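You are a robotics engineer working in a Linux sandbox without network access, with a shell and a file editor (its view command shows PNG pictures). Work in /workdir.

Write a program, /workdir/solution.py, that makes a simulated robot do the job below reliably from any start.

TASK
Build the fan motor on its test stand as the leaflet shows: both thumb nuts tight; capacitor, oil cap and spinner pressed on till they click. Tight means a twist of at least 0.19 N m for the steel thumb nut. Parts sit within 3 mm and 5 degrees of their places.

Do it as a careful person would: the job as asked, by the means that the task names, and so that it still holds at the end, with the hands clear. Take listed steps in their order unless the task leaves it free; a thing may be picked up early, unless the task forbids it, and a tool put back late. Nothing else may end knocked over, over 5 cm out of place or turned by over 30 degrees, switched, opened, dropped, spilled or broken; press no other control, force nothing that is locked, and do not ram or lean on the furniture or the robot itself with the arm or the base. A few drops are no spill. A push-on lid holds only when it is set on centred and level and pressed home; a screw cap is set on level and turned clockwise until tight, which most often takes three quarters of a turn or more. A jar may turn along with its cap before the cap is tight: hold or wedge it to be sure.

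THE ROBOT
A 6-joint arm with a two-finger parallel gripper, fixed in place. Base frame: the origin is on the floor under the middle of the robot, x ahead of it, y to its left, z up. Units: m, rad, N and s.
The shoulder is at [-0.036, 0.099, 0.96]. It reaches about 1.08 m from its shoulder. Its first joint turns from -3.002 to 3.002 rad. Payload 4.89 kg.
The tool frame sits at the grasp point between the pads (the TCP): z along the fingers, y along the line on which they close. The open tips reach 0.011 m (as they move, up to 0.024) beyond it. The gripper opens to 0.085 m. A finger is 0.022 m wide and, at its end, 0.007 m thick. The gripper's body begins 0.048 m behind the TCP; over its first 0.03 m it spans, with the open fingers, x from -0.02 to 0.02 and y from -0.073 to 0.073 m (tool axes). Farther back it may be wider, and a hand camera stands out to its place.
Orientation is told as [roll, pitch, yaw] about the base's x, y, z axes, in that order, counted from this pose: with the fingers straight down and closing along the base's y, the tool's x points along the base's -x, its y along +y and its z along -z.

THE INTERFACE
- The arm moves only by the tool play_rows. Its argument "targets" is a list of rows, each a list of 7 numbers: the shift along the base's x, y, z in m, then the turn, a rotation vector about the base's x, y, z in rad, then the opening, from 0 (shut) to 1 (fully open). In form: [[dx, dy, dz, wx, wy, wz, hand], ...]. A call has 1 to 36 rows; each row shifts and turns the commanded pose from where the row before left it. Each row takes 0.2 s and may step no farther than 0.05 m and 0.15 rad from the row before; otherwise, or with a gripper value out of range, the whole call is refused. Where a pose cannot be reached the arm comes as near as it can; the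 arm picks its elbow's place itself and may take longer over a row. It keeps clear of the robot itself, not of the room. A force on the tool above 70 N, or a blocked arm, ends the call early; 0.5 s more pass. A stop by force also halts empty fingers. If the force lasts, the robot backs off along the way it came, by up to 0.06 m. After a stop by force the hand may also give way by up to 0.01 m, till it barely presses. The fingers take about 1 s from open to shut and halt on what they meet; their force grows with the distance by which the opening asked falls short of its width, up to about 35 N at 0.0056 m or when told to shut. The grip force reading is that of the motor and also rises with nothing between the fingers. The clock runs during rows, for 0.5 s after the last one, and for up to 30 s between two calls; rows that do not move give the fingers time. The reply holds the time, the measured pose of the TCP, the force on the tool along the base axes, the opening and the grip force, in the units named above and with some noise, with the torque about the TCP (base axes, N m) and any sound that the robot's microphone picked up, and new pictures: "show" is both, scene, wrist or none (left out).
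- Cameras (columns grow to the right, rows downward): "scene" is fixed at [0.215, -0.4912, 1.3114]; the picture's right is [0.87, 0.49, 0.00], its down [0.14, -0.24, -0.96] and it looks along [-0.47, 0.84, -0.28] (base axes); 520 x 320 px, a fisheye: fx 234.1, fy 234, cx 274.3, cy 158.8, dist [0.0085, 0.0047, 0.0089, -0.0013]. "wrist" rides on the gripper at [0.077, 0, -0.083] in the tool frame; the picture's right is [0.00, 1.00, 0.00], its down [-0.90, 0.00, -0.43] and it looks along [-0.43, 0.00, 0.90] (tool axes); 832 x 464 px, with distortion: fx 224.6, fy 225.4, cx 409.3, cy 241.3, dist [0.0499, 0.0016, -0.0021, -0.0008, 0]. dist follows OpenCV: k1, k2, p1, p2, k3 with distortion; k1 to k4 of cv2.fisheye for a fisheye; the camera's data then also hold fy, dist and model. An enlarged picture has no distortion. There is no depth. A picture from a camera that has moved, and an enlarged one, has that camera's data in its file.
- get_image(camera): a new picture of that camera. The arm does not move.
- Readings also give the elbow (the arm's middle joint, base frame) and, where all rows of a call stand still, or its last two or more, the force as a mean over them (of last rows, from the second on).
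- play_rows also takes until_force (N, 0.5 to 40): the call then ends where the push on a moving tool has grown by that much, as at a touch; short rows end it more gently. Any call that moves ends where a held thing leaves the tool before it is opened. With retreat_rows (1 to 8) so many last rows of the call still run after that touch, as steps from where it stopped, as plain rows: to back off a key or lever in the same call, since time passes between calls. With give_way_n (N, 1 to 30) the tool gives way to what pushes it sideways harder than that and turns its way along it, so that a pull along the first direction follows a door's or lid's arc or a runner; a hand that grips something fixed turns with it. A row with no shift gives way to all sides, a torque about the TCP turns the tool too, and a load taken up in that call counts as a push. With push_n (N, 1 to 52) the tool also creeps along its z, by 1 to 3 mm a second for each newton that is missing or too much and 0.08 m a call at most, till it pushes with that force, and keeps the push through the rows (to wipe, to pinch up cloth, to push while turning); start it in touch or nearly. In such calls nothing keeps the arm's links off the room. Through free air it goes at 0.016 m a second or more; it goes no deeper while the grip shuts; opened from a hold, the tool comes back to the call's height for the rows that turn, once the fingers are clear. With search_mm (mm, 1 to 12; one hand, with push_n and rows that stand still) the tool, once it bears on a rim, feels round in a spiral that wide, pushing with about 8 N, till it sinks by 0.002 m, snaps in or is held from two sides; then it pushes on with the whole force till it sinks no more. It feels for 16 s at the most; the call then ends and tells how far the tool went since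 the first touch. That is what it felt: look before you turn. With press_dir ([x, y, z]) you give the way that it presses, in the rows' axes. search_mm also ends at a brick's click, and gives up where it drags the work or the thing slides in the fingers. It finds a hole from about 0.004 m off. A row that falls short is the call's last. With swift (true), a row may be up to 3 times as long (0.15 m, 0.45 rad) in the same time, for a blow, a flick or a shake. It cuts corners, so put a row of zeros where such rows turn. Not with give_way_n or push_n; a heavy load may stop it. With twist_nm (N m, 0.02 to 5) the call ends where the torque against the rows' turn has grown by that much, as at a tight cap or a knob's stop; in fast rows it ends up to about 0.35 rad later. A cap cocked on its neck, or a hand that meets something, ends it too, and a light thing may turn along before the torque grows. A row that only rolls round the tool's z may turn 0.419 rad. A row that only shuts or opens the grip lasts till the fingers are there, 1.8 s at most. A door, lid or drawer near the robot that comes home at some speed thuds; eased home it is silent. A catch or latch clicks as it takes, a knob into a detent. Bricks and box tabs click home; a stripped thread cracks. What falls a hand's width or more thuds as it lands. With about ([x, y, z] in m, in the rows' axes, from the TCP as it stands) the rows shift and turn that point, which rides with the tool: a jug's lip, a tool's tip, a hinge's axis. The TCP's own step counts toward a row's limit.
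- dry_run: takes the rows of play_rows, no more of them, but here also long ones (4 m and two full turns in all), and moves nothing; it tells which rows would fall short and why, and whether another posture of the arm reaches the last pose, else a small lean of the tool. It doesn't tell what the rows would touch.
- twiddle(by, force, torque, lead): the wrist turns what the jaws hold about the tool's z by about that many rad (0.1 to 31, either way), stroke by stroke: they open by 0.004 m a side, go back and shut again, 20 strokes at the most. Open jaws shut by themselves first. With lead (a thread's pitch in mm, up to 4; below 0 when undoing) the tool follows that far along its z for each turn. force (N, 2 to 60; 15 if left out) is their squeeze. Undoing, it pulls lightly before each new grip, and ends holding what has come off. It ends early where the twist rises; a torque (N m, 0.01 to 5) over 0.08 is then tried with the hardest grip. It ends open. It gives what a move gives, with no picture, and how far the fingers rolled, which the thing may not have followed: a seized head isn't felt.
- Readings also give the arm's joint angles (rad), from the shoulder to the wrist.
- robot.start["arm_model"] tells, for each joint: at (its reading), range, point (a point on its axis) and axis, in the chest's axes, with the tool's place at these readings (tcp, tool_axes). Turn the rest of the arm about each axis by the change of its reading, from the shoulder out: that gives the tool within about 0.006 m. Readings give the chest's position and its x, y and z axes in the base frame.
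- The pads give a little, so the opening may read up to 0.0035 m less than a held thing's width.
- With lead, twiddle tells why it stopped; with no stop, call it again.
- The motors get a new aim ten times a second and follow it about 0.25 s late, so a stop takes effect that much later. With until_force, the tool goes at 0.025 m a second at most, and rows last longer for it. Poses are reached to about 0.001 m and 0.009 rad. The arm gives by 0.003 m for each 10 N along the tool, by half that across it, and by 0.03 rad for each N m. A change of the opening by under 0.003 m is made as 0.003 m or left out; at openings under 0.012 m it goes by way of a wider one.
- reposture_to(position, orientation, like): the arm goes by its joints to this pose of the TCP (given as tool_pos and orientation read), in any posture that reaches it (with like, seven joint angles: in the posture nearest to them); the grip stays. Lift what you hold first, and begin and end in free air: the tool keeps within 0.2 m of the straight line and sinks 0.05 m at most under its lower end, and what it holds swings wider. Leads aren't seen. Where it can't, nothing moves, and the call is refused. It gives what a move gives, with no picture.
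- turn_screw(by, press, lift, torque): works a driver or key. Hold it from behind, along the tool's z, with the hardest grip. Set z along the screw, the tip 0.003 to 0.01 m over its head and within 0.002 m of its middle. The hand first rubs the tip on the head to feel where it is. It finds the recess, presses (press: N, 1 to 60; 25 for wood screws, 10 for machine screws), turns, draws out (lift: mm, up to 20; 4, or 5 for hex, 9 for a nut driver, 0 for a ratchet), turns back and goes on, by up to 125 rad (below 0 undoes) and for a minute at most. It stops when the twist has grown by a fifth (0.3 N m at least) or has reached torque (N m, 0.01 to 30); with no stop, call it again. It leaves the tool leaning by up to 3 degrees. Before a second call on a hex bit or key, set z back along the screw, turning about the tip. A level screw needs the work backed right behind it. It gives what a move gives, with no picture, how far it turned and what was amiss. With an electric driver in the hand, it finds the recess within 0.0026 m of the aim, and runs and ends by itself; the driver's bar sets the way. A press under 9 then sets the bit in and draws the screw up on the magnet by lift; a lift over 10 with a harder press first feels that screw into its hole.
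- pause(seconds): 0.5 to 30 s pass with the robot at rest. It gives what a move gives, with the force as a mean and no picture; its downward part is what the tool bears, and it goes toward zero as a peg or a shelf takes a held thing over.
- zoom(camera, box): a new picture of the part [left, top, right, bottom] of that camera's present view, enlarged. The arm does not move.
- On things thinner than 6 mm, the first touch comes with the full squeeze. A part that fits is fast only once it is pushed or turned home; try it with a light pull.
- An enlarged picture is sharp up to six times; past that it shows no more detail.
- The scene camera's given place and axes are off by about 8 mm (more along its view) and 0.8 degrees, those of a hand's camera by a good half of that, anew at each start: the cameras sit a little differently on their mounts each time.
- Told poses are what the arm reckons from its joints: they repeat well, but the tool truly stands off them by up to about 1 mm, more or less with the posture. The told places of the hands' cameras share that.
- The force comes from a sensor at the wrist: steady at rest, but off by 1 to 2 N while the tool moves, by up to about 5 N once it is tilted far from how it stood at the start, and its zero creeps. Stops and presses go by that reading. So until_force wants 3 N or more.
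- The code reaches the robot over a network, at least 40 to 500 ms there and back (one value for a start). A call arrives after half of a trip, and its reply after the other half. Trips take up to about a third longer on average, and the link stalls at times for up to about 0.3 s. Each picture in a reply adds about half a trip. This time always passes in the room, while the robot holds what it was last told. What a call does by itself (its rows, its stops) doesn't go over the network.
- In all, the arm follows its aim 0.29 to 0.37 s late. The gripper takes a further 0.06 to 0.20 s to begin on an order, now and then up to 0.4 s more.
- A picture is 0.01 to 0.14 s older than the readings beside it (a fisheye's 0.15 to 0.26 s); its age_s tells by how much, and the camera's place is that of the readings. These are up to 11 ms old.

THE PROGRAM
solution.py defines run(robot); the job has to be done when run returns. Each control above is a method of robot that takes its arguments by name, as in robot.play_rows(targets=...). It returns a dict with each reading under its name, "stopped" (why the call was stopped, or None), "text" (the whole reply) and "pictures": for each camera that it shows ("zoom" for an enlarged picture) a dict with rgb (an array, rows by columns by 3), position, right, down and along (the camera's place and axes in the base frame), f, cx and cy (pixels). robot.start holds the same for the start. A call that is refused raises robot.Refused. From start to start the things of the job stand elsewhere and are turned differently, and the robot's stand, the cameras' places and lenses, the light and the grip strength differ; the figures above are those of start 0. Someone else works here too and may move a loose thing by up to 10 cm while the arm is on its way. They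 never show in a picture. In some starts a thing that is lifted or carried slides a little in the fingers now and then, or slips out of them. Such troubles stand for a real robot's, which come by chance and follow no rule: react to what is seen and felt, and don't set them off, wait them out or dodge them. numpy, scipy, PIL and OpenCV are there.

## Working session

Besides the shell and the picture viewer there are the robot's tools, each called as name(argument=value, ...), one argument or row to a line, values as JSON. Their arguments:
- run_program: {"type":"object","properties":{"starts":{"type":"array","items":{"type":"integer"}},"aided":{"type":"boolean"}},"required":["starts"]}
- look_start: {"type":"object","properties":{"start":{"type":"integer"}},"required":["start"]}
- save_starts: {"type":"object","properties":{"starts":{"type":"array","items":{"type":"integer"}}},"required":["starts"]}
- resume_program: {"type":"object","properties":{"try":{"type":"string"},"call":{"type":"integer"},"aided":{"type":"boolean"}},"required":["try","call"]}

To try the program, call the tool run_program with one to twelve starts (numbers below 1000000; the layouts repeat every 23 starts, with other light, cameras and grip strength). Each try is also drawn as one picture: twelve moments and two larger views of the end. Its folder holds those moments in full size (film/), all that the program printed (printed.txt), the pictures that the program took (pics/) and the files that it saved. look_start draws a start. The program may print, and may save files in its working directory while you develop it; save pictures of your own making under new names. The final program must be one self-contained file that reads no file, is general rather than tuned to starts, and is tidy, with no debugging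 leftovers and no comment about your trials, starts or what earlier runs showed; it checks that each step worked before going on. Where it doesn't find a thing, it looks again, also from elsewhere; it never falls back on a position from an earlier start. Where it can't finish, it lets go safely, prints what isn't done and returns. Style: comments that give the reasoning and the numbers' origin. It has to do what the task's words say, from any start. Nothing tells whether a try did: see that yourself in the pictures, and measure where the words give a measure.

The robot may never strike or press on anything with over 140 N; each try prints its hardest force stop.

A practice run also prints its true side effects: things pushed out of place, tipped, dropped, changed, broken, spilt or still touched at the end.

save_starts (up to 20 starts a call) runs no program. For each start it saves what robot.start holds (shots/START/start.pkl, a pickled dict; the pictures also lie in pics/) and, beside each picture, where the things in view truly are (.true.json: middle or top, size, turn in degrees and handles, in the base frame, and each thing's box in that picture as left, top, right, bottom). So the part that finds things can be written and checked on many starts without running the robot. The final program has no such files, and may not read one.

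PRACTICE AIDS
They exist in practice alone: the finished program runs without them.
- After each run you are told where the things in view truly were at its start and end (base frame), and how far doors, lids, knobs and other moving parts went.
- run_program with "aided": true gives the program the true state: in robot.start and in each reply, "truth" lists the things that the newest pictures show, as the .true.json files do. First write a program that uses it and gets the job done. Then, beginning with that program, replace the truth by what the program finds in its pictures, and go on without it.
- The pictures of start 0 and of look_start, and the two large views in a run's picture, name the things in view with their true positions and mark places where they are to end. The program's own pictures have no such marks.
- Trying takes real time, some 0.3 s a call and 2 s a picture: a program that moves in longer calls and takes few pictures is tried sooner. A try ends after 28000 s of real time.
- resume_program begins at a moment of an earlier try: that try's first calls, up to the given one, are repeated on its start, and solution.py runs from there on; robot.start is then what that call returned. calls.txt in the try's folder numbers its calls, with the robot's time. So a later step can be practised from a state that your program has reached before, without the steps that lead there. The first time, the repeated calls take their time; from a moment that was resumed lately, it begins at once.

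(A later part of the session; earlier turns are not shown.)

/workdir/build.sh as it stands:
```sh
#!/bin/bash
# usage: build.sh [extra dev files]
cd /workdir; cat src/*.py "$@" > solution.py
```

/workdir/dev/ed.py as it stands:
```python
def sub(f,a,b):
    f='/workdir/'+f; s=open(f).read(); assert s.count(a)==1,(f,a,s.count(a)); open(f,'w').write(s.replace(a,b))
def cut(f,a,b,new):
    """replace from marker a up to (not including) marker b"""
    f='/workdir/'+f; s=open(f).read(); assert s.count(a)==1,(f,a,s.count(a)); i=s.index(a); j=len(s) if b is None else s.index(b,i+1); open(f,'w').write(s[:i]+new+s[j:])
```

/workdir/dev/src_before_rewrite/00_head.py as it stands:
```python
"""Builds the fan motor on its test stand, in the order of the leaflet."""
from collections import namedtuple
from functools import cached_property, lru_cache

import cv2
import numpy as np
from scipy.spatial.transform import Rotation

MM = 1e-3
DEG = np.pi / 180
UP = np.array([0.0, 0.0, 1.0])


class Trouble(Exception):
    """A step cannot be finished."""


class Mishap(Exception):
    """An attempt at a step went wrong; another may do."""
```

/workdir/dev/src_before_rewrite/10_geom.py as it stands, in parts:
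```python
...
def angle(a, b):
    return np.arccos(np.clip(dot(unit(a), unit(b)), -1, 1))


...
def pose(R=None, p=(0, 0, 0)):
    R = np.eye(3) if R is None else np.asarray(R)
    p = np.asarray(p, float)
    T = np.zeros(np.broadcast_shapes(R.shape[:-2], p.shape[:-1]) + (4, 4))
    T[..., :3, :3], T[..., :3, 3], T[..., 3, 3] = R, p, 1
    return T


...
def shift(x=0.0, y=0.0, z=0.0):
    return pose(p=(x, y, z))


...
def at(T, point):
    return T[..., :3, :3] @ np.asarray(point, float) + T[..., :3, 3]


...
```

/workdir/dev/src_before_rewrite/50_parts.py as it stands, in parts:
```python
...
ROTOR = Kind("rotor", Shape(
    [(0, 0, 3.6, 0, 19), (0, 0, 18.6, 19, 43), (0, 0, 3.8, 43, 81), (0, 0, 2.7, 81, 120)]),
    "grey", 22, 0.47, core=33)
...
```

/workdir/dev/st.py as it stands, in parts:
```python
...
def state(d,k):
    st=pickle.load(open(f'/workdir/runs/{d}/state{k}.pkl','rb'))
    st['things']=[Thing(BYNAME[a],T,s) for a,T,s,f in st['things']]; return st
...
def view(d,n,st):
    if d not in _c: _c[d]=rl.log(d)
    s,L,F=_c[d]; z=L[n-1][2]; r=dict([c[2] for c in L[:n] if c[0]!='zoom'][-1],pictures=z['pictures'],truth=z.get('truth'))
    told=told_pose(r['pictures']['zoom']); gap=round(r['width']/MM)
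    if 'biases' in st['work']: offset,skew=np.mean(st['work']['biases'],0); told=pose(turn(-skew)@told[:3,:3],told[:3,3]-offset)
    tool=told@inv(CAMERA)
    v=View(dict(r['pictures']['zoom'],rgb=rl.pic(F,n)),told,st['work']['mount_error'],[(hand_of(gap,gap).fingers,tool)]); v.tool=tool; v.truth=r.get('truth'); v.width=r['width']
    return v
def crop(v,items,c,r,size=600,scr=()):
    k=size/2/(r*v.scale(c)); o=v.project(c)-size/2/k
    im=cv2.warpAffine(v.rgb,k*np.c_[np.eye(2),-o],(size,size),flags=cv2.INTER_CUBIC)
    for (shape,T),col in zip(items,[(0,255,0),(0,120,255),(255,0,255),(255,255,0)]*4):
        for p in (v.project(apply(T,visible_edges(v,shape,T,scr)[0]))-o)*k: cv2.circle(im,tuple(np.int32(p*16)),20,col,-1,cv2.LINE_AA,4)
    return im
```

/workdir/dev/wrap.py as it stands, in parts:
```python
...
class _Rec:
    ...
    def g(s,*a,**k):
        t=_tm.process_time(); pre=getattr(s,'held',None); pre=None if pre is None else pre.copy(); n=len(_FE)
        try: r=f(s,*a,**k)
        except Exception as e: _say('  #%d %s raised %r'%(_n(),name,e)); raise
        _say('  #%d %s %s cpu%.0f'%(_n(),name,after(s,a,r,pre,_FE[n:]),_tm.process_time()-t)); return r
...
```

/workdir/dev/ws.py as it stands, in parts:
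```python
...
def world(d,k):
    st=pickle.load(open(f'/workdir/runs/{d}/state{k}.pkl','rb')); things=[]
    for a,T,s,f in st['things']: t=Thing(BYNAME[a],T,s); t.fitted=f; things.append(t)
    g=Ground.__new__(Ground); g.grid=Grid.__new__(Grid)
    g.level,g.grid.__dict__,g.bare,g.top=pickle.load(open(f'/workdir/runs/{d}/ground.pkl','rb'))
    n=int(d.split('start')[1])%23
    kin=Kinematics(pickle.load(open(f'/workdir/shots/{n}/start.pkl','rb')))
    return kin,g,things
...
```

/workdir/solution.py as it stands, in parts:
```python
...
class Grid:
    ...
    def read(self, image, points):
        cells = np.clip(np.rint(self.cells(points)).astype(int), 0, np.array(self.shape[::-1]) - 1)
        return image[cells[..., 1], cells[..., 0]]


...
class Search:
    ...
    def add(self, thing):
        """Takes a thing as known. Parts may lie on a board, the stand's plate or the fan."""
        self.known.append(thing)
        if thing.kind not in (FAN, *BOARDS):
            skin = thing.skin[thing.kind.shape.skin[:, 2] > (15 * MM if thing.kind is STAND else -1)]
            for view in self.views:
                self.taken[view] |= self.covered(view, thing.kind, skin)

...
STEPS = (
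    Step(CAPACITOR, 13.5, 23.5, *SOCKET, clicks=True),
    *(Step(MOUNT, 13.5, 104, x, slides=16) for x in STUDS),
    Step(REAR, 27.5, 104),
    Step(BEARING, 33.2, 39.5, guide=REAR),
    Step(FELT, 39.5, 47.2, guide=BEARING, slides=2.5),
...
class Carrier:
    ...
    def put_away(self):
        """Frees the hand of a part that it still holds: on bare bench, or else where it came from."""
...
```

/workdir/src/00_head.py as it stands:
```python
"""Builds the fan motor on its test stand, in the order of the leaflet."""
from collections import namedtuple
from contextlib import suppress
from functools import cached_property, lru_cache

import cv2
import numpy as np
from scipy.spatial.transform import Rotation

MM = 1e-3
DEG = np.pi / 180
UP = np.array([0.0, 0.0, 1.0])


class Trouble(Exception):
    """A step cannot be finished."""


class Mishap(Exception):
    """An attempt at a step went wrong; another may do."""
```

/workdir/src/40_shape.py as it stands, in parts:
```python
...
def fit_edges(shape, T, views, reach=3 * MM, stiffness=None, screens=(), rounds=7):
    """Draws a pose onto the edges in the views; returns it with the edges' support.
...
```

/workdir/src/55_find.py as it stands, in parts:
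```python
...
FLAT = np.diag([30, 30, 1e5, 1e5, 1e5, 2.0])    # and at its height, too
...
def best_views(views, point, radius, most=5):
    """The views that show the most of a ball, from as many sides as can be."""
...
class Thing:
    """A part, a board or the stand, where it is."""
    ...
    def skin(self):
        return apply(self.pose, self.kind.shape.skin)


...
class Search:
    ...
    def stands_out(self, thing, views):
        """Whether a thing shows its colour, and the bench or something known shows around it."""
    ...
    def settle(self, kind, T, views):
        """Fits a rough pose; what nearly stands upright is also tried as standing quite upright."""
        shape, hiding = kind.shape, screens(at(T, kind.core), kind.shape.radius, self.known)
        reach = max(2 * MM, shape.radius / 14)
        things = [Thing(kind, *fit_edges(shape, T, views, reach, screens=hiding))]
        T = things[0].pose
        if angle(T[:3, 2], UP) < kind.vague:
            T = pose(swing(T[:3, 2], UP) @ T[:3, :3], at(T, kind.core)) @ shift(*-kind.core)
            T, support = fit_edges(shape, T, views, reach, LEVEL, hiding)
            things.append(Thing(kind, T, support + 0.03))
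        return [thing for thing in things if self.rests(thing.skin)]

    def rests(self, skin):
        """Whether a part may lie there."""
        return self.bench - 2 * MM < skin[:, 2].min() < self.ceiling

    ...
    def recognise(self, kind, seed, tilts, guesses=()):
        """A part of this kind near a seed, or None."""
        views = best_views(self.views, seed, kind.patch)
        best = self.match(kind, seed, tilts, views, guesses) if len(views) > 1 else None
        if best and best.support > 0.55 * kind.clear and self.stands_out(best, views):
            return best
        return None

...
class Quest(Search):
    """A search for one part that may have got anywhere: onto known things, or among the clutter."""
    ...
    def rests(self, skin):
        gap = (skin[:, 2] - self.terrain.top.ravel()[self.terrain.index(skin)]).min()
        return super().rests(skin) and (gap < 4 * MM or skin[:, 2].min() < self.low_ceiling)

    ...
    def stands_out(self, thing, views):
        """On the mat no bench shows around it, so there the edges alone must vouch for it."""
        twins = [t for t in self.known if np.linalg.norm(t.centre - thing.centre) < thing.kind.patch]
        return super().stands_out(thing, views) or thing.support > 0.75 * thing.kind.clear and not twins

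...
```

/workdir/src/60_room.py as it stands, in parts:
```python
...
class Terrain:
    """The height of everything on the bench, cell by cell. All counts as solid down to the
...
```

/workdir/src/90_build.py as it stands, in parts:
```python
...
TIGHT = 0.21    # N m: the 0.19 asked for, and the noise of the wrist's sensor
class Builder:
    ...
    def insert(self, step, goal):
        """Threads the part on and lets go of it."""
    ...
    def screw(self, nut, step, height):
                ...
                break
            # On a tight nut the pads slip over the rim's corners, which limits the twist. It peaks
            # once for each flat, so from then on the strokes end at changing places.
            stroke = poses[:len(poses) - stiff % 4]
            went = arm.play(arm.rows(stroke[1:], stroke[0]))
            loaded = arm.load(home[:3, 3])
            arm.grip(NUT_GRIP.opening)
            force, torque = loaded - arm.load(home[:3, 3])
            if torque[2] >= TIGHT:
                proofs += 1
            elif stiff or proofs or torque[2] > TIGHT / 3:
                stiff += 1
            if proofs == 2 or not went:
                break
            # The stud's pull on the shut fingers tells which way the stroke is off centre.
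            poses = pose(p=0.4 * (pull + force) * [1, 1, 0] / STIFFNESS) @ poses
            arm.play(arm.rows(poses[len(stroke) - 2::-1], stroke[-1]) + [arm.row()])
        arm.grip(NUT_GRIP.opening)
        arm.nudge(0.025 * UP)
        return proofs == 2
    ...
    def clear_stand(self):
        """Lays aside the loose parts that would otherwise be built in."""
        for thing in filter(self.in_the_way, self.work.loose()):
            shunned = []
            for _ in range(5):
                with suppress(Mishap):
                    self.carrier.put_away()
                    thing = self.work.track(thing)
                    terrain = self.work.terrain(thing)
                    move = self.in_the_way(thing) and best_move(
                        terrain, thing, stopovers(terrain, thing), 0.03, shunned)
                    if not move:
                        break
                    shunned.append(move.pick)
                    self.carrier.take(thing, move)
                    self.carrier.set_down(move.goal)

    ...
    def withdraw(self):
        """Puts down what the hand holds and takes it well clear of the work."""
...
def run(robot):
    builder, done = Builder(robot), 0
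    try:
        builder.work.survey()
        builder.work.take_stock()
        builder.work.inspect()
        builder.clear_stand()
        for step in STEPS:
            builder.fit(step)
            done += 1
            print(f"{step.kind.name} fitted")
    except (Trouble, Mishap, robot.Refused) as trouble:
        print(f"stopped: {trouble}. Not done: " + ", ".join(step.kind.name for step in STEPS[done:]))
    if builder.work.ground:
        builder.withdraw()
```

View /tmp/m.png

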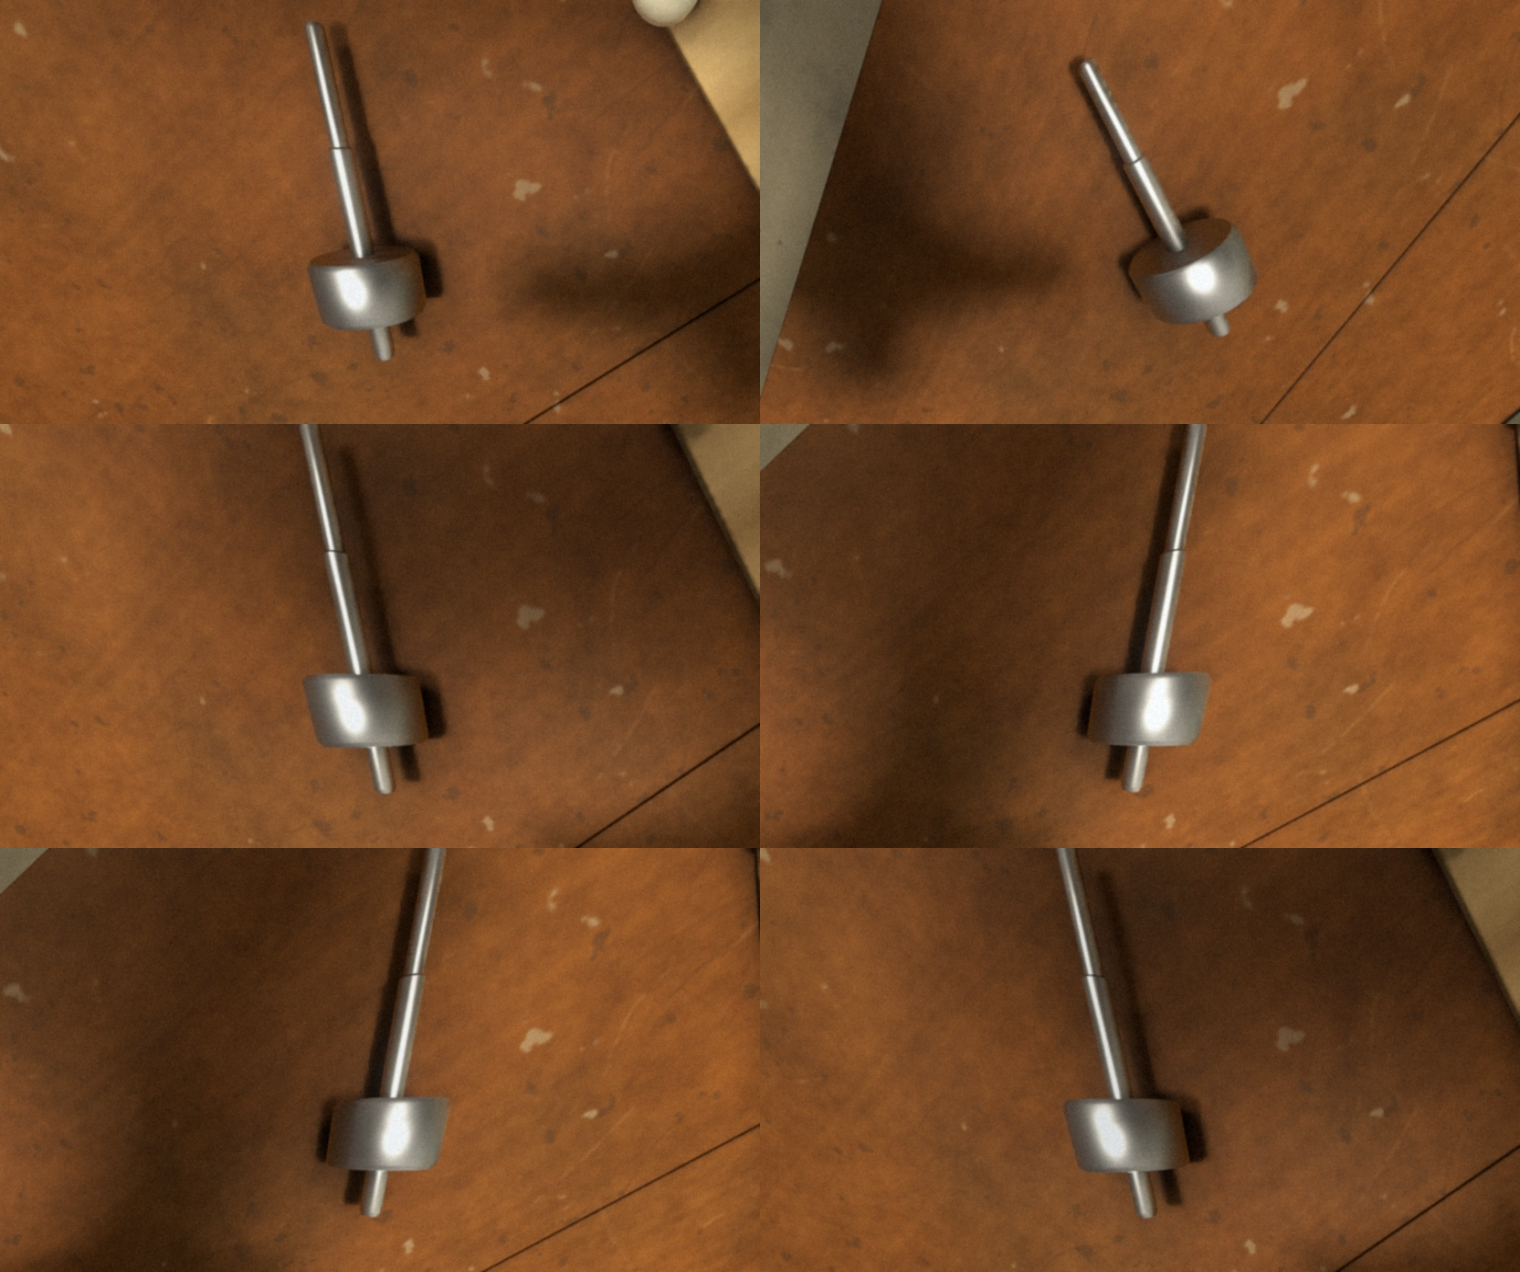

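```bash
cd /workdir && export OMP_NUM_THREADS=1 OPENBLAS_NUM_THREADS=1 && ./build.sh && cat > dev/t56.py <<'E'
from ws import *
d='029_start29'; kin,g,things=world(d,7); st=state(d,7)
th=[t for t in things if t.kind is ROTOR][0]; others=[t for t in things if t is not th]; ter=Terrain(kin,g,others); ims=[]
for ks in ((389,392),(406,409),(411,413)):
    V=[view(d,k,st) for k in ks]; q=Quest(V,st['work']['cast'],ter,others,ROTOR)
    T,s=fit_edges(ROTOR.shape,th.pose,V,ROTOR.shape.radius/14); t=Thing(ROTOR,T,s)
    print(ks,'s%.2f'%s,T[:3,3]/MM,t.tilt/DEG,'low',(t.skin[:,2].min()-g.level)/MM,q.rests(t.skin),q.stands_out(t,V),len(best_views(V,th.centre,ROTOR.patch)))
    ims+=[crop(v,[(ROTOR.shape,T)],at(T,.05*UP),.065,800) for v in V[:1]]
cv2.imwrite('/tmp/a.png',np.hstack(ims[:2])[...,::-1])
E
cd dev; python3 t56.py
```

```text
(389, 392) s0.39 [844.6107 148.5262 778.0678] 93.42514657785668 low -2.8379037768532234 False True 2
(406, 409) s0.40 [843.8382 148.2902 779.4826] 92.90255707580813 low -1.0327312023185042 True True 2
(411, 413) s0.51 [843.933  148.2109 779.7715] 93.84770896626966 low -1.4203080325337902 True True 2
```

View /tmp/a.png

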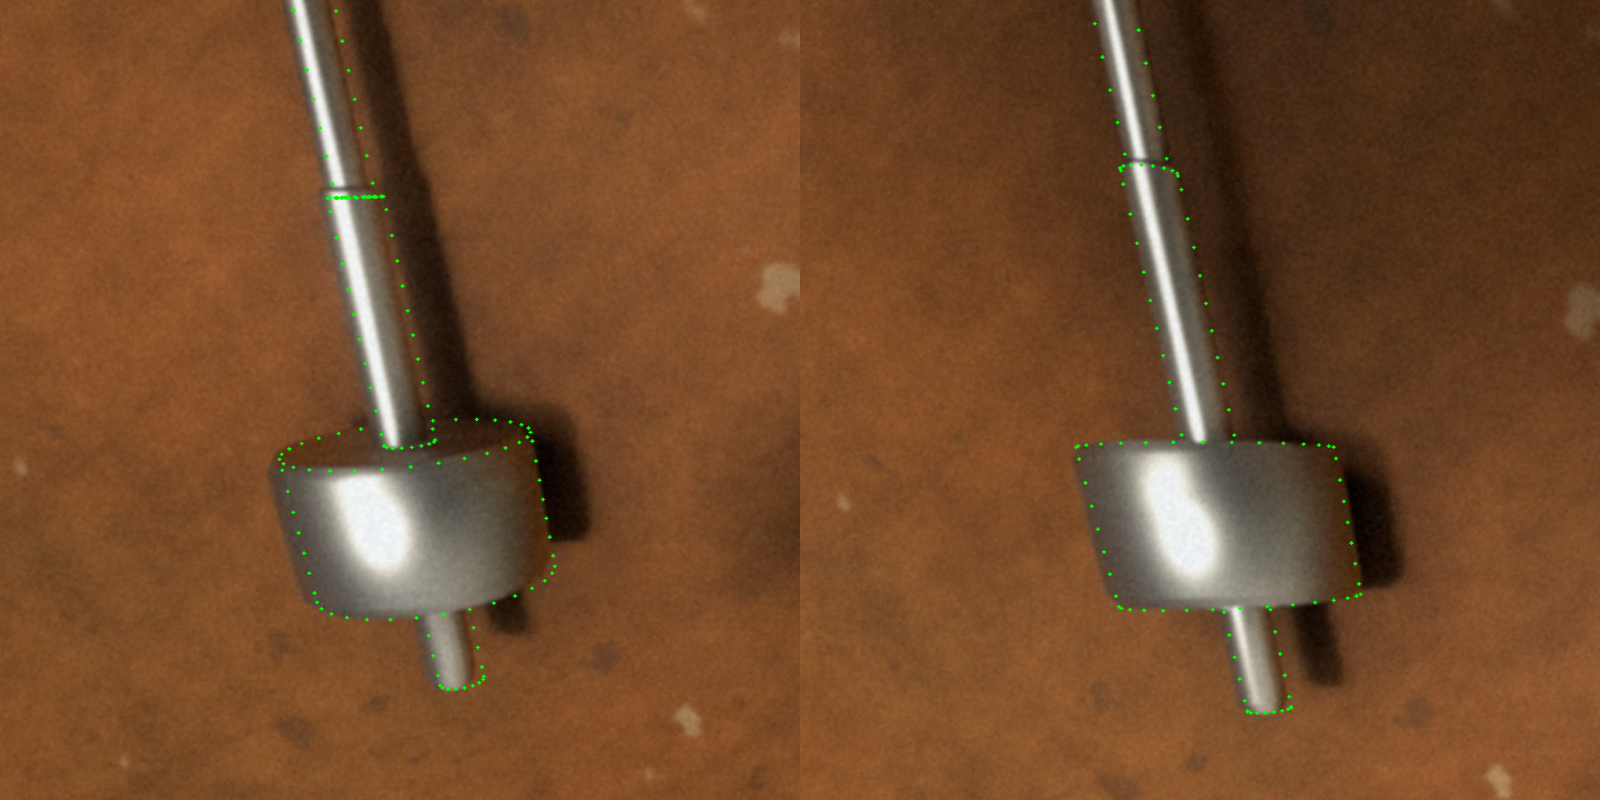

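```bash
cd /workdir && export OMP_NUM_THREADS=1 OPENBLAS_NUM_THREADS=1 && python3 - <<'E'
import sys; sys.path.insert(0,'dev')
from ed import *
sub('src/55_find.py','''        T = things[0].pose
        if angle(T[:3, 2], UP) < kind.vague:''','''        T, sunk = things[0].pose, self.bench - things[0].skin[:, 2].min()
        if 2 * MM < sunk < 4.5 * MM:
            # Glare on steel misleads about depth by a few millimetres, but the bench is solid.
            things.append(Thing(kind, *fit_edges(shape, shift(z=sunk) @ T, views, reach, FLAT, hiding)))
        if angle(T[:3, 2], UP) < kind.vague:''')
E
./build.sh; cat >> dev/t56.py <<'E'
for ks in ((389,392),(406,409),(411,413)):
    V=[view(d,k,st) for k in ks]; q=Quest(V,st['work']['cast'],ter,others,ROTOR)
    for tl in ([],np.vstack(ROTOR.tilts)):
        f=q.recognise(ROTOR,th.centre,tl,[th.pose]); print(ks,f and (f.support,f.pose[:3,3]/MM,f.tilt/DEG))
E
cd dev; python3 t56.py; cat t52.py; cat t10.py
```

```text
(389, 392) s0.39 [844.6107 148.5262 778.0678] 93.42514657785668 low -2.8379037768532234 False True 2
(406, 409) s0.40 [843.8382 148.2902 779.4826] 92.90255707580813 low -1.0327312023185042 True True 2
(411, 413) s0.51 [843.933  148.2109 779.7715] 93.84770896626966 low -1.4203080325337902 True True 2
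(389, 392) (np.float64(0.3421294858686419), array([843.6449, 146.9042, 780.9026]), np.float64(93.42515107122956))
(389, 392) (np.float64(0.3421294858686419), array([843.6449, 146.9042, 780.9026]), np.float64(93.42515107122956))
(406, 409) (np.float64(0.3997583200565209), array([843.8382, 148.2902, 779.4826]), np.float64(92.90255707581318))
(406, 409) (np.float64(0.42465959301473505), array([844.1685, 147.1157, 781.6129]), np.float64(94.39988426097237))
(411, 413) (np.float64(0.5091011097032807), array([843.933 , 148.2109, 779.7715]), np.float64(93.84770896626966))
(411, 413) (np.float64(0.5091011097032807), array([843.933 , 148.2109, 779.7715]), np.float64(93.84770896626966))
from ws import *
cases=pickle.load(open('cal/seekset.pkl','rb')); a,b=int(sys.argv[1]),int(sys.argv[2])
for i,(d,k,nm,zs,good) in list(enumerate(cases))[a::b]:
    if good is None and (d,k)==('028_start41',11): good=(np.array([.838,.49,.772]),90,0)
    if (d,k)==('028_start40',2) and good: good=(np.array([.513,.5418,.7819]),90,0)
    if good is None: continue
    st=state(d,k); kin,g,things=world(d,k); V=[view(d,n,st) for n in zs]; kind=BYNAME[nm]; t0=time.time()
    nxt=glob.glob(f'/workdir/runs/{d}/state{k+1}.pkl'); loose=[t for t in things if t.kind is kind and not t.fitted]
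    if len(loose)>1:
        left=[t.pose for t in world(d,k+1)[2] if t.kind is kind and not t.fitted] if nxt else []
        gone=[t for t in loose if not any(np.linalg.norm(t.pose[:3,3]-T[:3,3])<.004 for T in left)][0]
    else: gone=loose[0]
    known=[t for t in things if t is not gone]
    S=Quest(V,st['work']['cast'],Terrain(kin,g,known),known,kind,.3)
    sd=S.seeds(kind); rank=[j for j,s in enumerate(sd) if np.linalg.norm(s-good[0])<kind.shape.radius+.012]
    R=[]
    for t in S.candidates():
        R.append(t)
        if np.linalg.norm(t.pose[:3,3]-good[0])<kind.shape.height+.006: break
    e=[np.linalg.norm(t.pose[:3,3]-good[0])<kind.shape.height+.006 for t in R]
    print(i,d[:3],d[9:],nm.split()[-1],'tilt%.0f'%good[1],'seed',rank[:1],'/',len(sd),'OK ' if any(e) else 'BAD',['%.2f'%(t.support/kind.clear) for t in R],'%.0fs'%(time.time()-t0),flush=True)
from draw import *
import lib
lib.DEBUG='-v' in sys.argv
bp=pickle.load(open('dev/boards.pkl','rb'))
for n in [int(a) for a in sys.argv[1:] if a!='-v']:
    d=load(n); vs=d['survey']; fits=pickle.load(open(f'dev/cal/fit{n}.pkl','rb')); t0=time.time(); rep=[]
    S=Search(vs,d['z'],cast_by_bench([v.rgb for v in vs])); S.complete([(STAND,1)]); c2=cast_by_stand(vs,S.known[0].pose)
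    S=Search(vs,d['z'],c2,S.known); S.complete([(b,1) for b in BOARDS]); t1=time.time(); S.complete(KIT); known=S.known
    for K,cnt in KIT:
        if sum(t.kind is K for t in known)<cnt: rep.append('MISSING '+K.name)
    for K,T,t in [(kind_of(t['name']),T,t) for nm,T,s,t in fits]+[(BOARDS[k],bp[n,k],None) for k in (0,1)]:
        c=[th for th in known if th.kind is K]
        if not c: rep.append('no '+K.name); continue
        th=min(c,key=lambda th:np.linalg.norm(th.centre-at(T,K.core))); e=np.linalg.norm(th.centre-at(T,K.core))/MM; a=angle(T[:3,2-2*K.fixed],th.pose[:3,2-2*K.fixed])/DEG
        if K.reversible: a=min(a,180-a)
        if K is SPINNER: a=abs(angle(th.pose[:3,2],UP)/DEG-t['tilt']); e=max(0,e-4)
        if e>2 or a>4: rep.append('%s e%.1f a%.0f s%.2f'%(K.name,e,a,th.support))
    print(n,'t',round(t1-t0),round(time.time()-t1),' '.join('%s%d'%(t.kind.name.split()[-1][:3],100*t.support) for t in known if t.support<t.kind.clear+.03),rep,flush=True)
    pickle.dump((c2,[(t.kind.name,t.pose,t.support) for t in known]),open(f'dev/cal/found{n}.pkl','wb'))
```

```bash
cd /workdir && export OMP_NUM_THREADS=1 OPENBLAS_NUM_THREADS=1 && cp -r dev/cal /tmp/cal_backup 2>/dev/null; (python3 dev/t10.py 0 1 2 3 4 5 6 7 8 9 10 11 > /tmp/f1.txt 2>&1 &) ; python3 dev/t10.py 12 13 14 15 16 17 18 19 20 21 22 > /tmp/f2.txt 2>&1; sleep 45; cat /tmp/f1.txt /tmp/f2.txt
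```

```text
Still running in the background as job /tmp/bash_jobs.1000/4ffb68d15d70 (pid 10787).
```

```bash
cat /tmp/f1.txt /tmp/f2.txt; cd /workdir/dev; export OMP_NUM_THREADS=1 OPENBLAS_NUM_THREADS=1; (python3 t52.py 0 2 > /tmp/s1.txt 2>&1 &); timeout 560 python3 t52.py 1 2 > /tmp/s2.txt 2>&1; cat /tmp/s1.txt /tmp/s2.txt | grep -c OK; cat /tmp/s1.txt /tmp/s2.txt | grep -v OK
```

```text
0 t 19 43 cap77 rot48 cap60 bea69 []
1 t 12 31 rot49 []
2 t 13 49 rot46 ['rotor e2.5 a1 s0.46']
3 t 12 41 spi62 mou67 []
4 t 17 32  []
5 t 13 107  ['MISSING silver bracket', 'no silver bracket']
6 t 13 79 boa42 bra62 bea72 bea72 cap61 spa56 rot37 ['spacer e0.8 a4 s0.57']
7 t 16 24 nut57 ['spinner e0.0 a5 s0.76']
8 t 8 25 bea55 []
9 t 8 49 bea71 rot36 nut46 spi54 ['thumb nut e1.6 a179 s0.46']
10 t 8 23  []
11 t 10 24  ['rotor board e7.4 a2 s0.67']
12 t 20 56 cap56 spa57 rot45 []
13 t 12 78 bra38 bea46 ['red bracket e4.0 a0 s0.39']
14 t 13 56 rot41 []
15 t 17 32 spi64 []
16 t 15 52 rot43 mou50 ['rubber mount e198.0 a56 s0.50']
17 t 10 49 rot49 mou64 ['MISSING thumb nut', 'thumb nut e278.3 a8 s0.76']
18 t 13 38  []
19 t 15 32  []
20 t 8 38 bea72 rot34 []
21 t 8 37 rot39 ['rotor e2.2 a1 s0.40']
22 t 8 32  ['MISSING thumb nut', 'MISSING spinner', 'thumb nut e158.1 a5 s0.81']
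51
39 028 40 mount tilt90 seed [] / 31 BAD ['0.66'] 10s
```

```bash
cd /workdir; export OMP_NUM_THREADS=1 OPENBLAS_NUM_THREADS=1; cat /tmp/s1.txt /tmp/s2.txt | grep "028 40 mount"; cat /tmp/s1.txt /tmp/s2.txt | wc -l; head -12 dev/lib.py; sed -i 's/if 2 \* MM < sunk < 4.5 \* MM:/if 2 * MM < sunk < 0 * MM:/' src/55_find.py; ./build.sh; (python3 dev/t10.py 5 9 > /tmp/f1.txt 2>&1 &) ; python3 dev/t10.py 13 16 > /tmp/f2.txt 2>&1; (cd dev; python3 t52.py 39 100); sleep 10; sed -i 's/if 2 \* MM < sunk < 0 \* MM:/if 2 * MM < sunk < 4.5 * MM:/' src/55_find.py; ./build.sh; cat /tmp/f1.txt /tmp/f2.txt; grep -n "sunk <" src/55_find.py
```

```text
38 028 40 mount tilt90 seed [0] / 79 OK  ['1.06', '0.97'] 8s
37 028 40 mount tilt0 seed [0] / 24 OK  ['1.20'] 3s
39 028 40 mount tilt90 seed [] / 31 BAD ['0.66'] 10s
52
import glob, pickle, time, sys, os
sys.path.insert(0,'/workdir/dev')
from mont import mont
for _f in sorted(glob.glob('/workdir/src/*.py')): exec(compile(open(_f).read(), _f, 'exec'))
np.set_printoptions(precision=4, suppress=True, linewidth=170)
def load(n):
    d=pickle.load(open(glob.glob(f'/workdir/runs/01[01]_start{n}/log.pkl')[0],'rb'))
    for l in d['log']:
        l['pic']['rgb']=cv2.imdecode(np.frombuffer(l['pic']['rgb'],np.uint8),1)
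    cal=f'/workdir/dev/cal/{n}.pkl'
    c=pickle.load(open(cal,'rb')) if os.path.exists(cal) else None
    for l in d['log'][1:]: l['view']=View(l['pic'],told_pose(l['pic']),c[0] if c else np.eye(4))
39 028 40 mount tilt90 seed [] / 31 BAD ['0.66'] 14s
5 t 26 185  ['MISSING silver bracket', 'no silver bracket']
13 t 22 134 bra38 bea46 ['red bracket e4.0 a0 s0.39']
16 t 21 65 rot43 mou50 ['rubber mount e198.0 a56 s0.50']
241:        if 2 * MM < sunk < 4.5 * MM:
```

```bash
cd /workdir; python3 - <<'E'
import sys; sys.path.insert(0,'dev')
from ed import *
sub('src/00_head.py','''"""Builds the fan motor on its test stand, in the order of the leaflet."""
''','''"""Builds the fan motor on its test stand, in the order of the leaflet.

The hand camera is calibrated on the marks of the bench top. Each part is found by its colour
and measured by fitting the edges of its shape. A height map of all that was found tells which
grasps and ways are free. Parts are threaded on by touch, and each is looked at in its place
before the next is taken; nuts are checked by their twist, and catches by their click.
"""
''')
sub('src/90_build.py','''    except (Trouble, Mishap, robot.Refused) as trouble:
        print(f"stopped: {trouble}. Not done: " + ", ".join(step.kind.name for step in STEPS[done:]))
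    if builder.work.ground:
        builder.withdraw()''','''    except (Trouble, Mishap, robot.Refused) as trouble:
        print(f"stopped: {trouble}. Not done: " + ", ".join(step.kind.name for step in STEPS[done:]))
    finally:
        # Before the survey is done, the hand is empty and high above the bench.
        if builder.work.ground:
            builder.withdraw()''')
sub('src/90_build.py','''            with suppress(Mishap):
                self.carrier.put_away()
                azimuth''','''            with suppress(Mishap, self.arm.robot.Refused):
                self.carrier.put_away()
                azimuth''')
E
./build.sh; awk 'length>120' solution.py | wc -l; python3 -m pyflakes solution.py 2>&1 | head; python3 - <<'E'
import ast,re,collections
src=open('/workdir/solution.py').read(); t=ast.parse(src)
words=collections.Counter(re.findall(r'[A-Za-z_]\w*',src))
names=set()
for n in ast.walk(t):
    if isinstance(n,(ast.FunctionDef,ast.ClassDef)): names.add(n.name)
    if isinstance(n,ast.Name) and isinstance(n.ctx,ast.Store): names.add(n.id)
    if isinstance(n,ast.Attribute) and isinstance(n.ctx,ast.Store): names.add(n.attr)
    if isinstance(n,ast.arg): names.add(n.arg)
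print([n for n in names if words[n]<2])
# unused locals
for f in ast.walk(t):
    if isinstance(f,ast.FunctionDef):
        st={n.id for n in ast.walk(f) if isinstance(n,ast.Name) and isinstance(n.ctx,ast.Store)}|{a.arg for a in f.args.args}
        ld={n.id for n in ast.walk(f) if isinstance(n,ast.Name) and isinstance(n.ctx,ast.Load)}
        u=st-ld-{'_','self'}
        if u: print(f.name,u)
# attributes never read
st={n.attr for n in ast.walk(t) if isinstance(n,ast.Attribute) and isinstance(n.ctx,ast.Store)}; ld={n.attr for n in ast.walk(t) if isinstance(n,ast.Attribute) and isinstance(n.ctx,ast.Load)}
print(st-ld)
E
grep -n -i -E "trial|start [0-9]|layout|run [0-9]|earlier|debug|todo|open\(|pickle|truth" solution.py; grep -n "^def \|^class " solution.py | wc -l; wc solution.py
```

```text
0
python3.13: No module named pyflakes
[]
covered {'kind'}
set()
1148:    def in_the_open(self, point):
1153:        return [seed for seed in super().seeds(kind) if self.in_the_open(seed)]
71
  2290  15179 117019 solution.py
```

```bash
cd /workdir; python3 - <<'E'
import sys; sys.path.insert(0,'dev')
from ed import *
sub('src/90_build.py','''            if torque[2] >= TIGHT:
                proofs += 1
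''','''            if torque[2] >= TIGHT:
                proofs += 1
                print(f"the {nut.kind.name} bears a twist of {torque[2]:.2f} N m")
''')
E
./build.sh; python3 -c "import ast;ast.parse(open('solution.py').read())"; sed -n '1,5p;400,403p' runs/029_start66/calls.txt | cut -c1-250; md5sum solution.py
```

```text
1 3.7 s play_rows
2 4.0 s zoom
3 8.7 s play_rows
4 9.0 s zoom
5 11.6 s play_rows
400 862.5 s zoom
401 864.0 s play_rows
402 866.6 s play_rows
403 867.0 s zoom
02d5f4dd866e55baf7c8d563cc1f55d9  solution.py
```

run_program(
  starts=[1000,1001,1002,1003,1004,1005,1006,1007,1008,1009,1010,1011],
)

```text
start 1000: the simulator could not run this start; take another

start 1001: the program ran to its end; ended at 2578 s after 1037 calls; force stops 0; side effects: none; picture: runs/030_start1001/film.png
truly, at the start (base frame, m): motor test stand middle [0.526, 0.509, 0.812], turned 32.0 degrees; rubber mount middle [0.398, 0.746, 0.776], turned 162.0 degrees; rubber mount middle [0.544, 0.72, 0.77], turned 115.0 degrees; red rear bracket middle [0.403, 0.623, 0.787], turned 146.0 degrees; sleeve bearing middle [0.371, 0.544, 0.767], turned -157.0 degrees; sleeve bearing middle [0.335, 0.594, 0.776], turned -66.0 degrees; felt ring middle [0.315, 0.711, 0.778], turned -45.0 degrees; wound stator middle [0.465, 0.692, 0.785], turned 36.0 degrees; cage rotor middle [0.804, 0.599, 0.777], turned 141.0 degrees; yellow spacer middle [0.667, 0.506, 0.766], turned 48.0 degrees; silver front bracket middle [0.352, 0.848, 0.779], turned -63.0 degrees; teal fan blade middle [0.832, 0.425, 0.783], turned 125.0 degrees; steel thumb nut middle [0.639, 0.389, 0.778], turned -35.0 degrees; steel thumb nut middle [0.798, 0.25, 0.77], turned -32.0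 degrees; black oil cap middle [0.717, 0.297, 0.777], turned -23.0 degrees; cream spinner middle [0.714, 0.183, 0.774], turned 33.0 degrees
truly, at the end (base frame, m): motor test stand middle [0.526, 0.509, 0.812], turned 32.0 degrees; rubber mount middle [0.496, 0.489, 0.781], turned 130.0 degrees; red rear bracket middle [0.526, 0.509, 0.8], turned -148.0 degrees; wound stator middle [0.527, 0.509, 0.821], turned 32.0 degrees; cage rotor middle [0.526, 0.509, 0.85], turned -123.0 degrees; silver front bracket middle [0.526, 0.509, 0.843], turned -148.0 degrees; teal fan blade middle [0.526, 0.509, 0.885], turned 122.0 degrees; steel thumb nut middle [0.557, 0.528, 0.86], turned -60.0 degrees; black oil cap middle [0.526, 0.509, 0.859], turned -2.0 degrees; cream spinner middle [0.526, 0.509, 0.911], turned 17.0 degrees; blue run capacitor middle [0.602, 0.509, 0.794], turned -151.0 degrees; rotor board middle [0.729, 0.373, 0.775], turned -44.0 degrees; stator board middle [0.361, 0.714, 0.769], turned -45.0 degrees
the capacitor is not where it was; trying again
capacitor fitted
rubber mount fitted
rubber mount fitted
red bracket fitted
bearing fitted
felt ring fitted
stator fitted
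rotor fitted
spacer: it cannot be made out between the fingers; trying again
spacer fitted
silver bracket fitted
the thumb nut bears a twist of 0.33 N m
the thumb nut bears a twist of 0.26 N m
thumb nut fitted
the thumb nut bears a twist of 0.26 N m
the thumb nut bears a twist of 0.34 N m
thumb nut fitted
bearing: it slipped out of the fingers; trying again
bearing fitted
felt ring fitted
oil cap fitted
fan blade fitted
spinner fitted

start 1002: the simulator could not run this start; take another

start 1003: the simulator could not run this start; take another

start 1004: the simulator could not run this start; take another

start 1005: the simulator could not run this start; take another

start 1006: the simulator could not run this start; take another

start 1007: the simulator could not run this start; take another

start 1008: the simulator could not run this start; take another

start 1009: the program ran to its end; ended at 2268 s after 915 calls; force stops 0; side effects: none; picture: runs/030_start1009/film.png
truly, at the start (base frame, m): motor test stand middle [0.482, 0.626, 0.812], turned -138.0 degrees; rubber mount middle [0.118, 0.74, 0.776], turned -45.0 degrees; rubber mount middle [0.286, 0.695, 0.776], turned -47.0 degrees; red rear bracket middle [0.327, 0.641, 0.779], turned 55.0 degrees; sleeve bearing middle [0.214, 0.69, 0.776], turned -128.0 degrees; felt ring middle [0.164, 0.786, 0.778], turned -45.0 degrees; sleeve bearing middle [0.392, 0.803, 0.767], turned 117.0 degrees; felt ring middle [0.207, 0.744, 0.778], turned -45.0 degrees; wound stator middle [0.341, 0.751, 0.785], turned -45.0 degrees; cage rotor middle [0.484, 0.563, 0.778], turned -132.0 degrees; yellow spacer middle [0.575, 0.447, 0.774], turned 83.0 degrees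; silver front bracket middle [0.238, 0.825, 0.782], turned -45.0 degrees; teal fan blade middle [0.748, 0.349, 0.783], turned -17.0 degrees; steel thumb nut middle [0.441, 0.453, 0.769], turned -162.0 degrees; steel thumb nut middle [0.542, 0.332, 0.778], turned 155.0 degrees; black oil cap middle [0.563, 0.286, 0.777], turned -43.0 degrees
truly, at the end (base frame, m): motor test stand middle [0.481, 0.626, 0.812], turned -138.0 degrees; rubber mount middle [0.454, 0.602, 0.781], turned 150.0 degrees; red rear bracket middle [0.481, 0.626, 0.8], turned 42.0 degrees; wound stator middle [0.481, 0.627, 0.821], turned -139.0 degrees; cage rotor middle [0.482, 0.626, 0.85], turned 12.0 degrees; silver front bracket middle [0.482, 0.626, 0.843], turned -139.0 degrees; teal fan blade middle [0.482, 0.626, 0.885], turned 41.0 degrees; steel thumb nut middle [0.508, 0.65, 0.86], turned 158.0 degrees; black oil cap middle [0.482, 0.626, 0.859], turned -17.0 degrees; cream spinner middle [0.482, 0.626, 0.911], turned 110.0 degrees; blue run capacitor middle [0.407, 0.613, 0.794], turned -120.0 degrees; rotor board middle [0.606, 0.383, 0.775], turned -43.0 degrees; stator board middle [0.253, 0.748, 0.769], turned -45.0 degrees
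capacitor fitted
rubber mount fitted
rubber mount fitted
red bracket fitted
bearing fitted
felt ring fitted
stator fitted
rotor fitted
spacer fitted
silver bracket fitted
the thumb nut bears a twist of 0.31 N m
the thumb nut bears a twist of 0.37 N m
thumb nut fitted
the thumb nut bears a twist of 0.46 N m
the thumb nut bears a twist of 0.31 N m
thumb nut fitted
bearing fitted
felt ring fitted
oil cap fitted
fan blade fitted
spinner fitted

start 1010: the program did not end by itself; ended at 68 s after 50 calls; force stops 0; side effects: none; picture: runs/030_start1010/film.png
truly, at the start (base frame, m): motor test stand middle [0.551, 0.609, 0.812], turned -115.0 degrees; rubber mount middle [0.221, 0.787, 0.776], turned -48.0 degrees; rubber mount middle [0.313, 0.738, 0.776], turned -120.0 degrees; red rear bracket middle [0.401, 0.683, 0.784], turned 129.0 degrees; sleeve bearing middle [0.377, 0.777, 0.776], turned 27.0 degrees; felt ring middle [0.269, 0.83, 0.778], turned -48.0 degrees; sleeve bearing middle [0.349, 0.816, 0.776], turned -92.0 degrees; felt ring middle [0.31, 0.786, 0.778], turned -48.0 degrees; wound stator middle [0.479, 0.763, 0.785], turned 67.0 degrees; cage rotor middle [0.612, 0.619, 0.778], turned 45.0 degrees; yellow spacer middle [0.744, 0.588, 0.774], turned -176.0 degrees; silver front bracket middle [0.369, 0.865, 0.782], turned -48.0 degrees; teal fan blade middle [0.867, 0.404, 0.783], turned -20.0 degrees; steel thumb nut middle [0.609, 0.484, 0.778], turned -105.0 degrees; steel thumb nut middle [0.721, 0.498, 0.778], turned 42.0 degrees; black oil cap middle [0.669, 0.281, 0.775], turned -147.0 degrees
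truly, at the end (base frame, m): motor test stand middle [0.551, 0.609, 0.812], turned -115.0 degrees; rubber mount middle [0.221, 0.787, 0.776], turned -48.0 degrees; rubber mount middle [0.313, 0.738, 0.776], turned -120.0 degrees; red rear bracket middle [0.401, 0.683, 0.784], turned 129.0 degrees; felt ring middle [0.269, 0.83, 0.778], turned -48.0 degrees; felt ring middle [0.31, 0.786, 0.778], turned -48.0 degrees; wound stator middle [0.479, 0.763, 0.785], turned 67.0 degrees; cage rotor middle [0.612, 0.619, 0.778], turned 45.0 degrees; yellow spacer middle [0.744, 0.588, 0.774], turned -176.0 degrees; silver front bracket middle [0.369, 0.865, 0.782], turned -48.0 degrees; teal fan blade middle [0.867, 0.404, 0.783], turned -20.0 degrees; steel thumb nut middle [0.609, 0.484, 0.778], turned -105.0 degrees; steel thumb nut middle [0.721, 0.498, 0.778], turned 42.0 degrees; black oil cap middle [0.669, 0.281, 0.775], turned -147.0 degrees; cream spinner middle [0.717, 0.257, 0.779], turned 40.0 degrees; blue run capacitor middle [0.485, 0.872, 0.773], turned 4.0 degrees

start 1011: the program ran to its end; ended at 2397 s after 945 calls; force stops 0; side effects: none; picture: runs/030_start1011/film.png
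truly, at the start (base frame, m): motor test stand middle [0.499, 0.602, 0.812], turned 33.0 degrees; rubber mount middle [0.2, 0.631, 0.776], turned 6.0 degrees; rubber mount middle [0.179, 0.68, 0.776], turned 136.0 degrees; red rear bracket middle [0.339, 0.665, 0.786], turned 158.0 degrees; sleeve bearing middle [0.23, 0.779, 0.776], turned 60.0 degrees; felt ring middle [0.202, 0.753, 0.778], turned -45.0 degrees; sleeve bearing middle [0.239, 0.656, 0.776], turned 82.0 degrees; felt ring middle [0.244, 0.711, 0.778], turned -45.0 degrees; wound stator middle [0.411, 0.715, 0.785], turned 121.0 degrees; cage rotor middle [0.687, 0.51, 0.829], turned -35.0 degrees; yellow spacer middle [0.554, 0.489, 0.765], turned 132.0 degrees; silver front bracket middle [0.276, 0.792, 0.782], turned -45.0 degrees; teal fan blade middle [0.813, 0.403, 0.782], turned -7.0 degrees; steel thumb nut middle [0.506, 0.302, 0.77], turned -39.0 degrees; steel thumb nut middle [0.661, 0.276, 0.778], turned -75.0 degrees; black oil cap middle [0.582, 0.334, 0.777], turned 166.0 degrees
truly, at the end (base frame, m): motor test stand middle [0.499, 0.602, 0.812], turned 33.0 degrees; rubber mount middle [0.468, 0.583, 0.781], turned -18.0 degrees; red rear bracket middle [0.498, 0.602, 0.8], turned 33.0 degrees; wound stator middle [0.499, 0.602, 0.821], turned 32.0 degrees; cage rotor middle [0.498, 0.602, 0.85], turned -16.0 degrees; silver front bracket middle [0.498, 0.603, 0.843], turned -147.0 degrees; teal fan blade middle [0.498, 0.602, 0.885], turned 33.0 degrees; steel thumb nut middle [0.529, 0.621, 0.86], turned -2.0 degrees; black oil cap middle [0.498, 0.603, 0.859], turned -172.0 degrees; cream spinner middle [0.498, 0.602, 0.911], turned -47.0 degrees; rotor board middle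 [0.651, 0.361, 0.775], turned -45.0 degrees; stator board middle [0.29, 0.714, 0.769], turned -45.0 degrees
capacitor fitted
rubber mount fitted
rubber mount fitted
red bracket: it slipped out of the fingers; trying again
red bracket fitted
bearing fitted
felt ring fitted
stator fitted
rotor fitted
spacer fitted
silver bracket fitted
the thumb nut bears a twist of 0.27 N m
the thumb nut bears a twist of 0.27 N m
thumb nut fitted
the thumb nut bears a twist of 0.22 N m
the thumb nut bears a twist of 0.31 N m
thumb nut fitted
bearing fitted
felt ring fitted
oil cap fitted
fan blade fitted
spinner fitted
```

```bash
cd /workdir; ls -d runs/030*; for s in 1000 1002 1010; do echo "== $s"; ls runs/030_start$s 2>/dev/null | head; tail -3 runs/030_start$s/calls.txt 2>/dev/null; cat runs/030_start$s/printed.txt 2>/dev/null | tail; done; free -m; df -h /workdir /tmp | cat; cat /sys/fs/cgroup/memory.events /sys/fs/cgroup/memory.max /sys/fs/cgroup/memory.peak 2>/dev/null; dmesg 2>/dev/null | tail -20; du -sh runs /tmp/cal_backup; ps aux --sort=-rss | head -5 | cut -c1-200
```

```text
runs/030_start1000
runs/030_start1001
runs/030_start1002
runs/030_start1003
runs/030_start1004
runs/030_start1005
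runs/030_start1006
runs/030_start1007
runs/030_start1008
runs/030_start1009
runs/030_start1010
runs/030_start1011
== 1000
pics
printed.txt
solution.py
== 1002
pics
printed.txt
solution.py
== 1010
calls.txt
film
film.png
pics
printed.txt
solution.py
48 64.5 s zoom
49 67.4 s play_rows
50 67.5 s zoom
               total        used        free      shared  buff/cache   available
Mem:            3984         371        3539          13         305        3613
Swap:              0           0           0
Filesystem      Size  Used Avail Use% Mounted on
/dev/vda        252G  7.3G   74G   9% /
/dev/vda        252G  7.3G   74G   9% /
5.6G	runs
80M	/tmp/cal_backup
USER       PID %CPU %MEM    VSZ   RSS TTY      STAT START   TIME COMMAND
root         1  0.4  0.3  64584 12856 ?        S<Ll Dec25   3:26 /process_api --firecracker-init --addr 0.0.0.0:2024 --max-ws-buffer-size 32768 --block-local-connections --log-vsock-port 5002 --contro
agent    15699 50.0  0.1   7112  4228 ?        R    12:38   0:00 ps aux --sort=-rss
agent    15672  0.0  0.0   6140  3448 ?        S    12:38   0:00 bash /dev/fd/3
```

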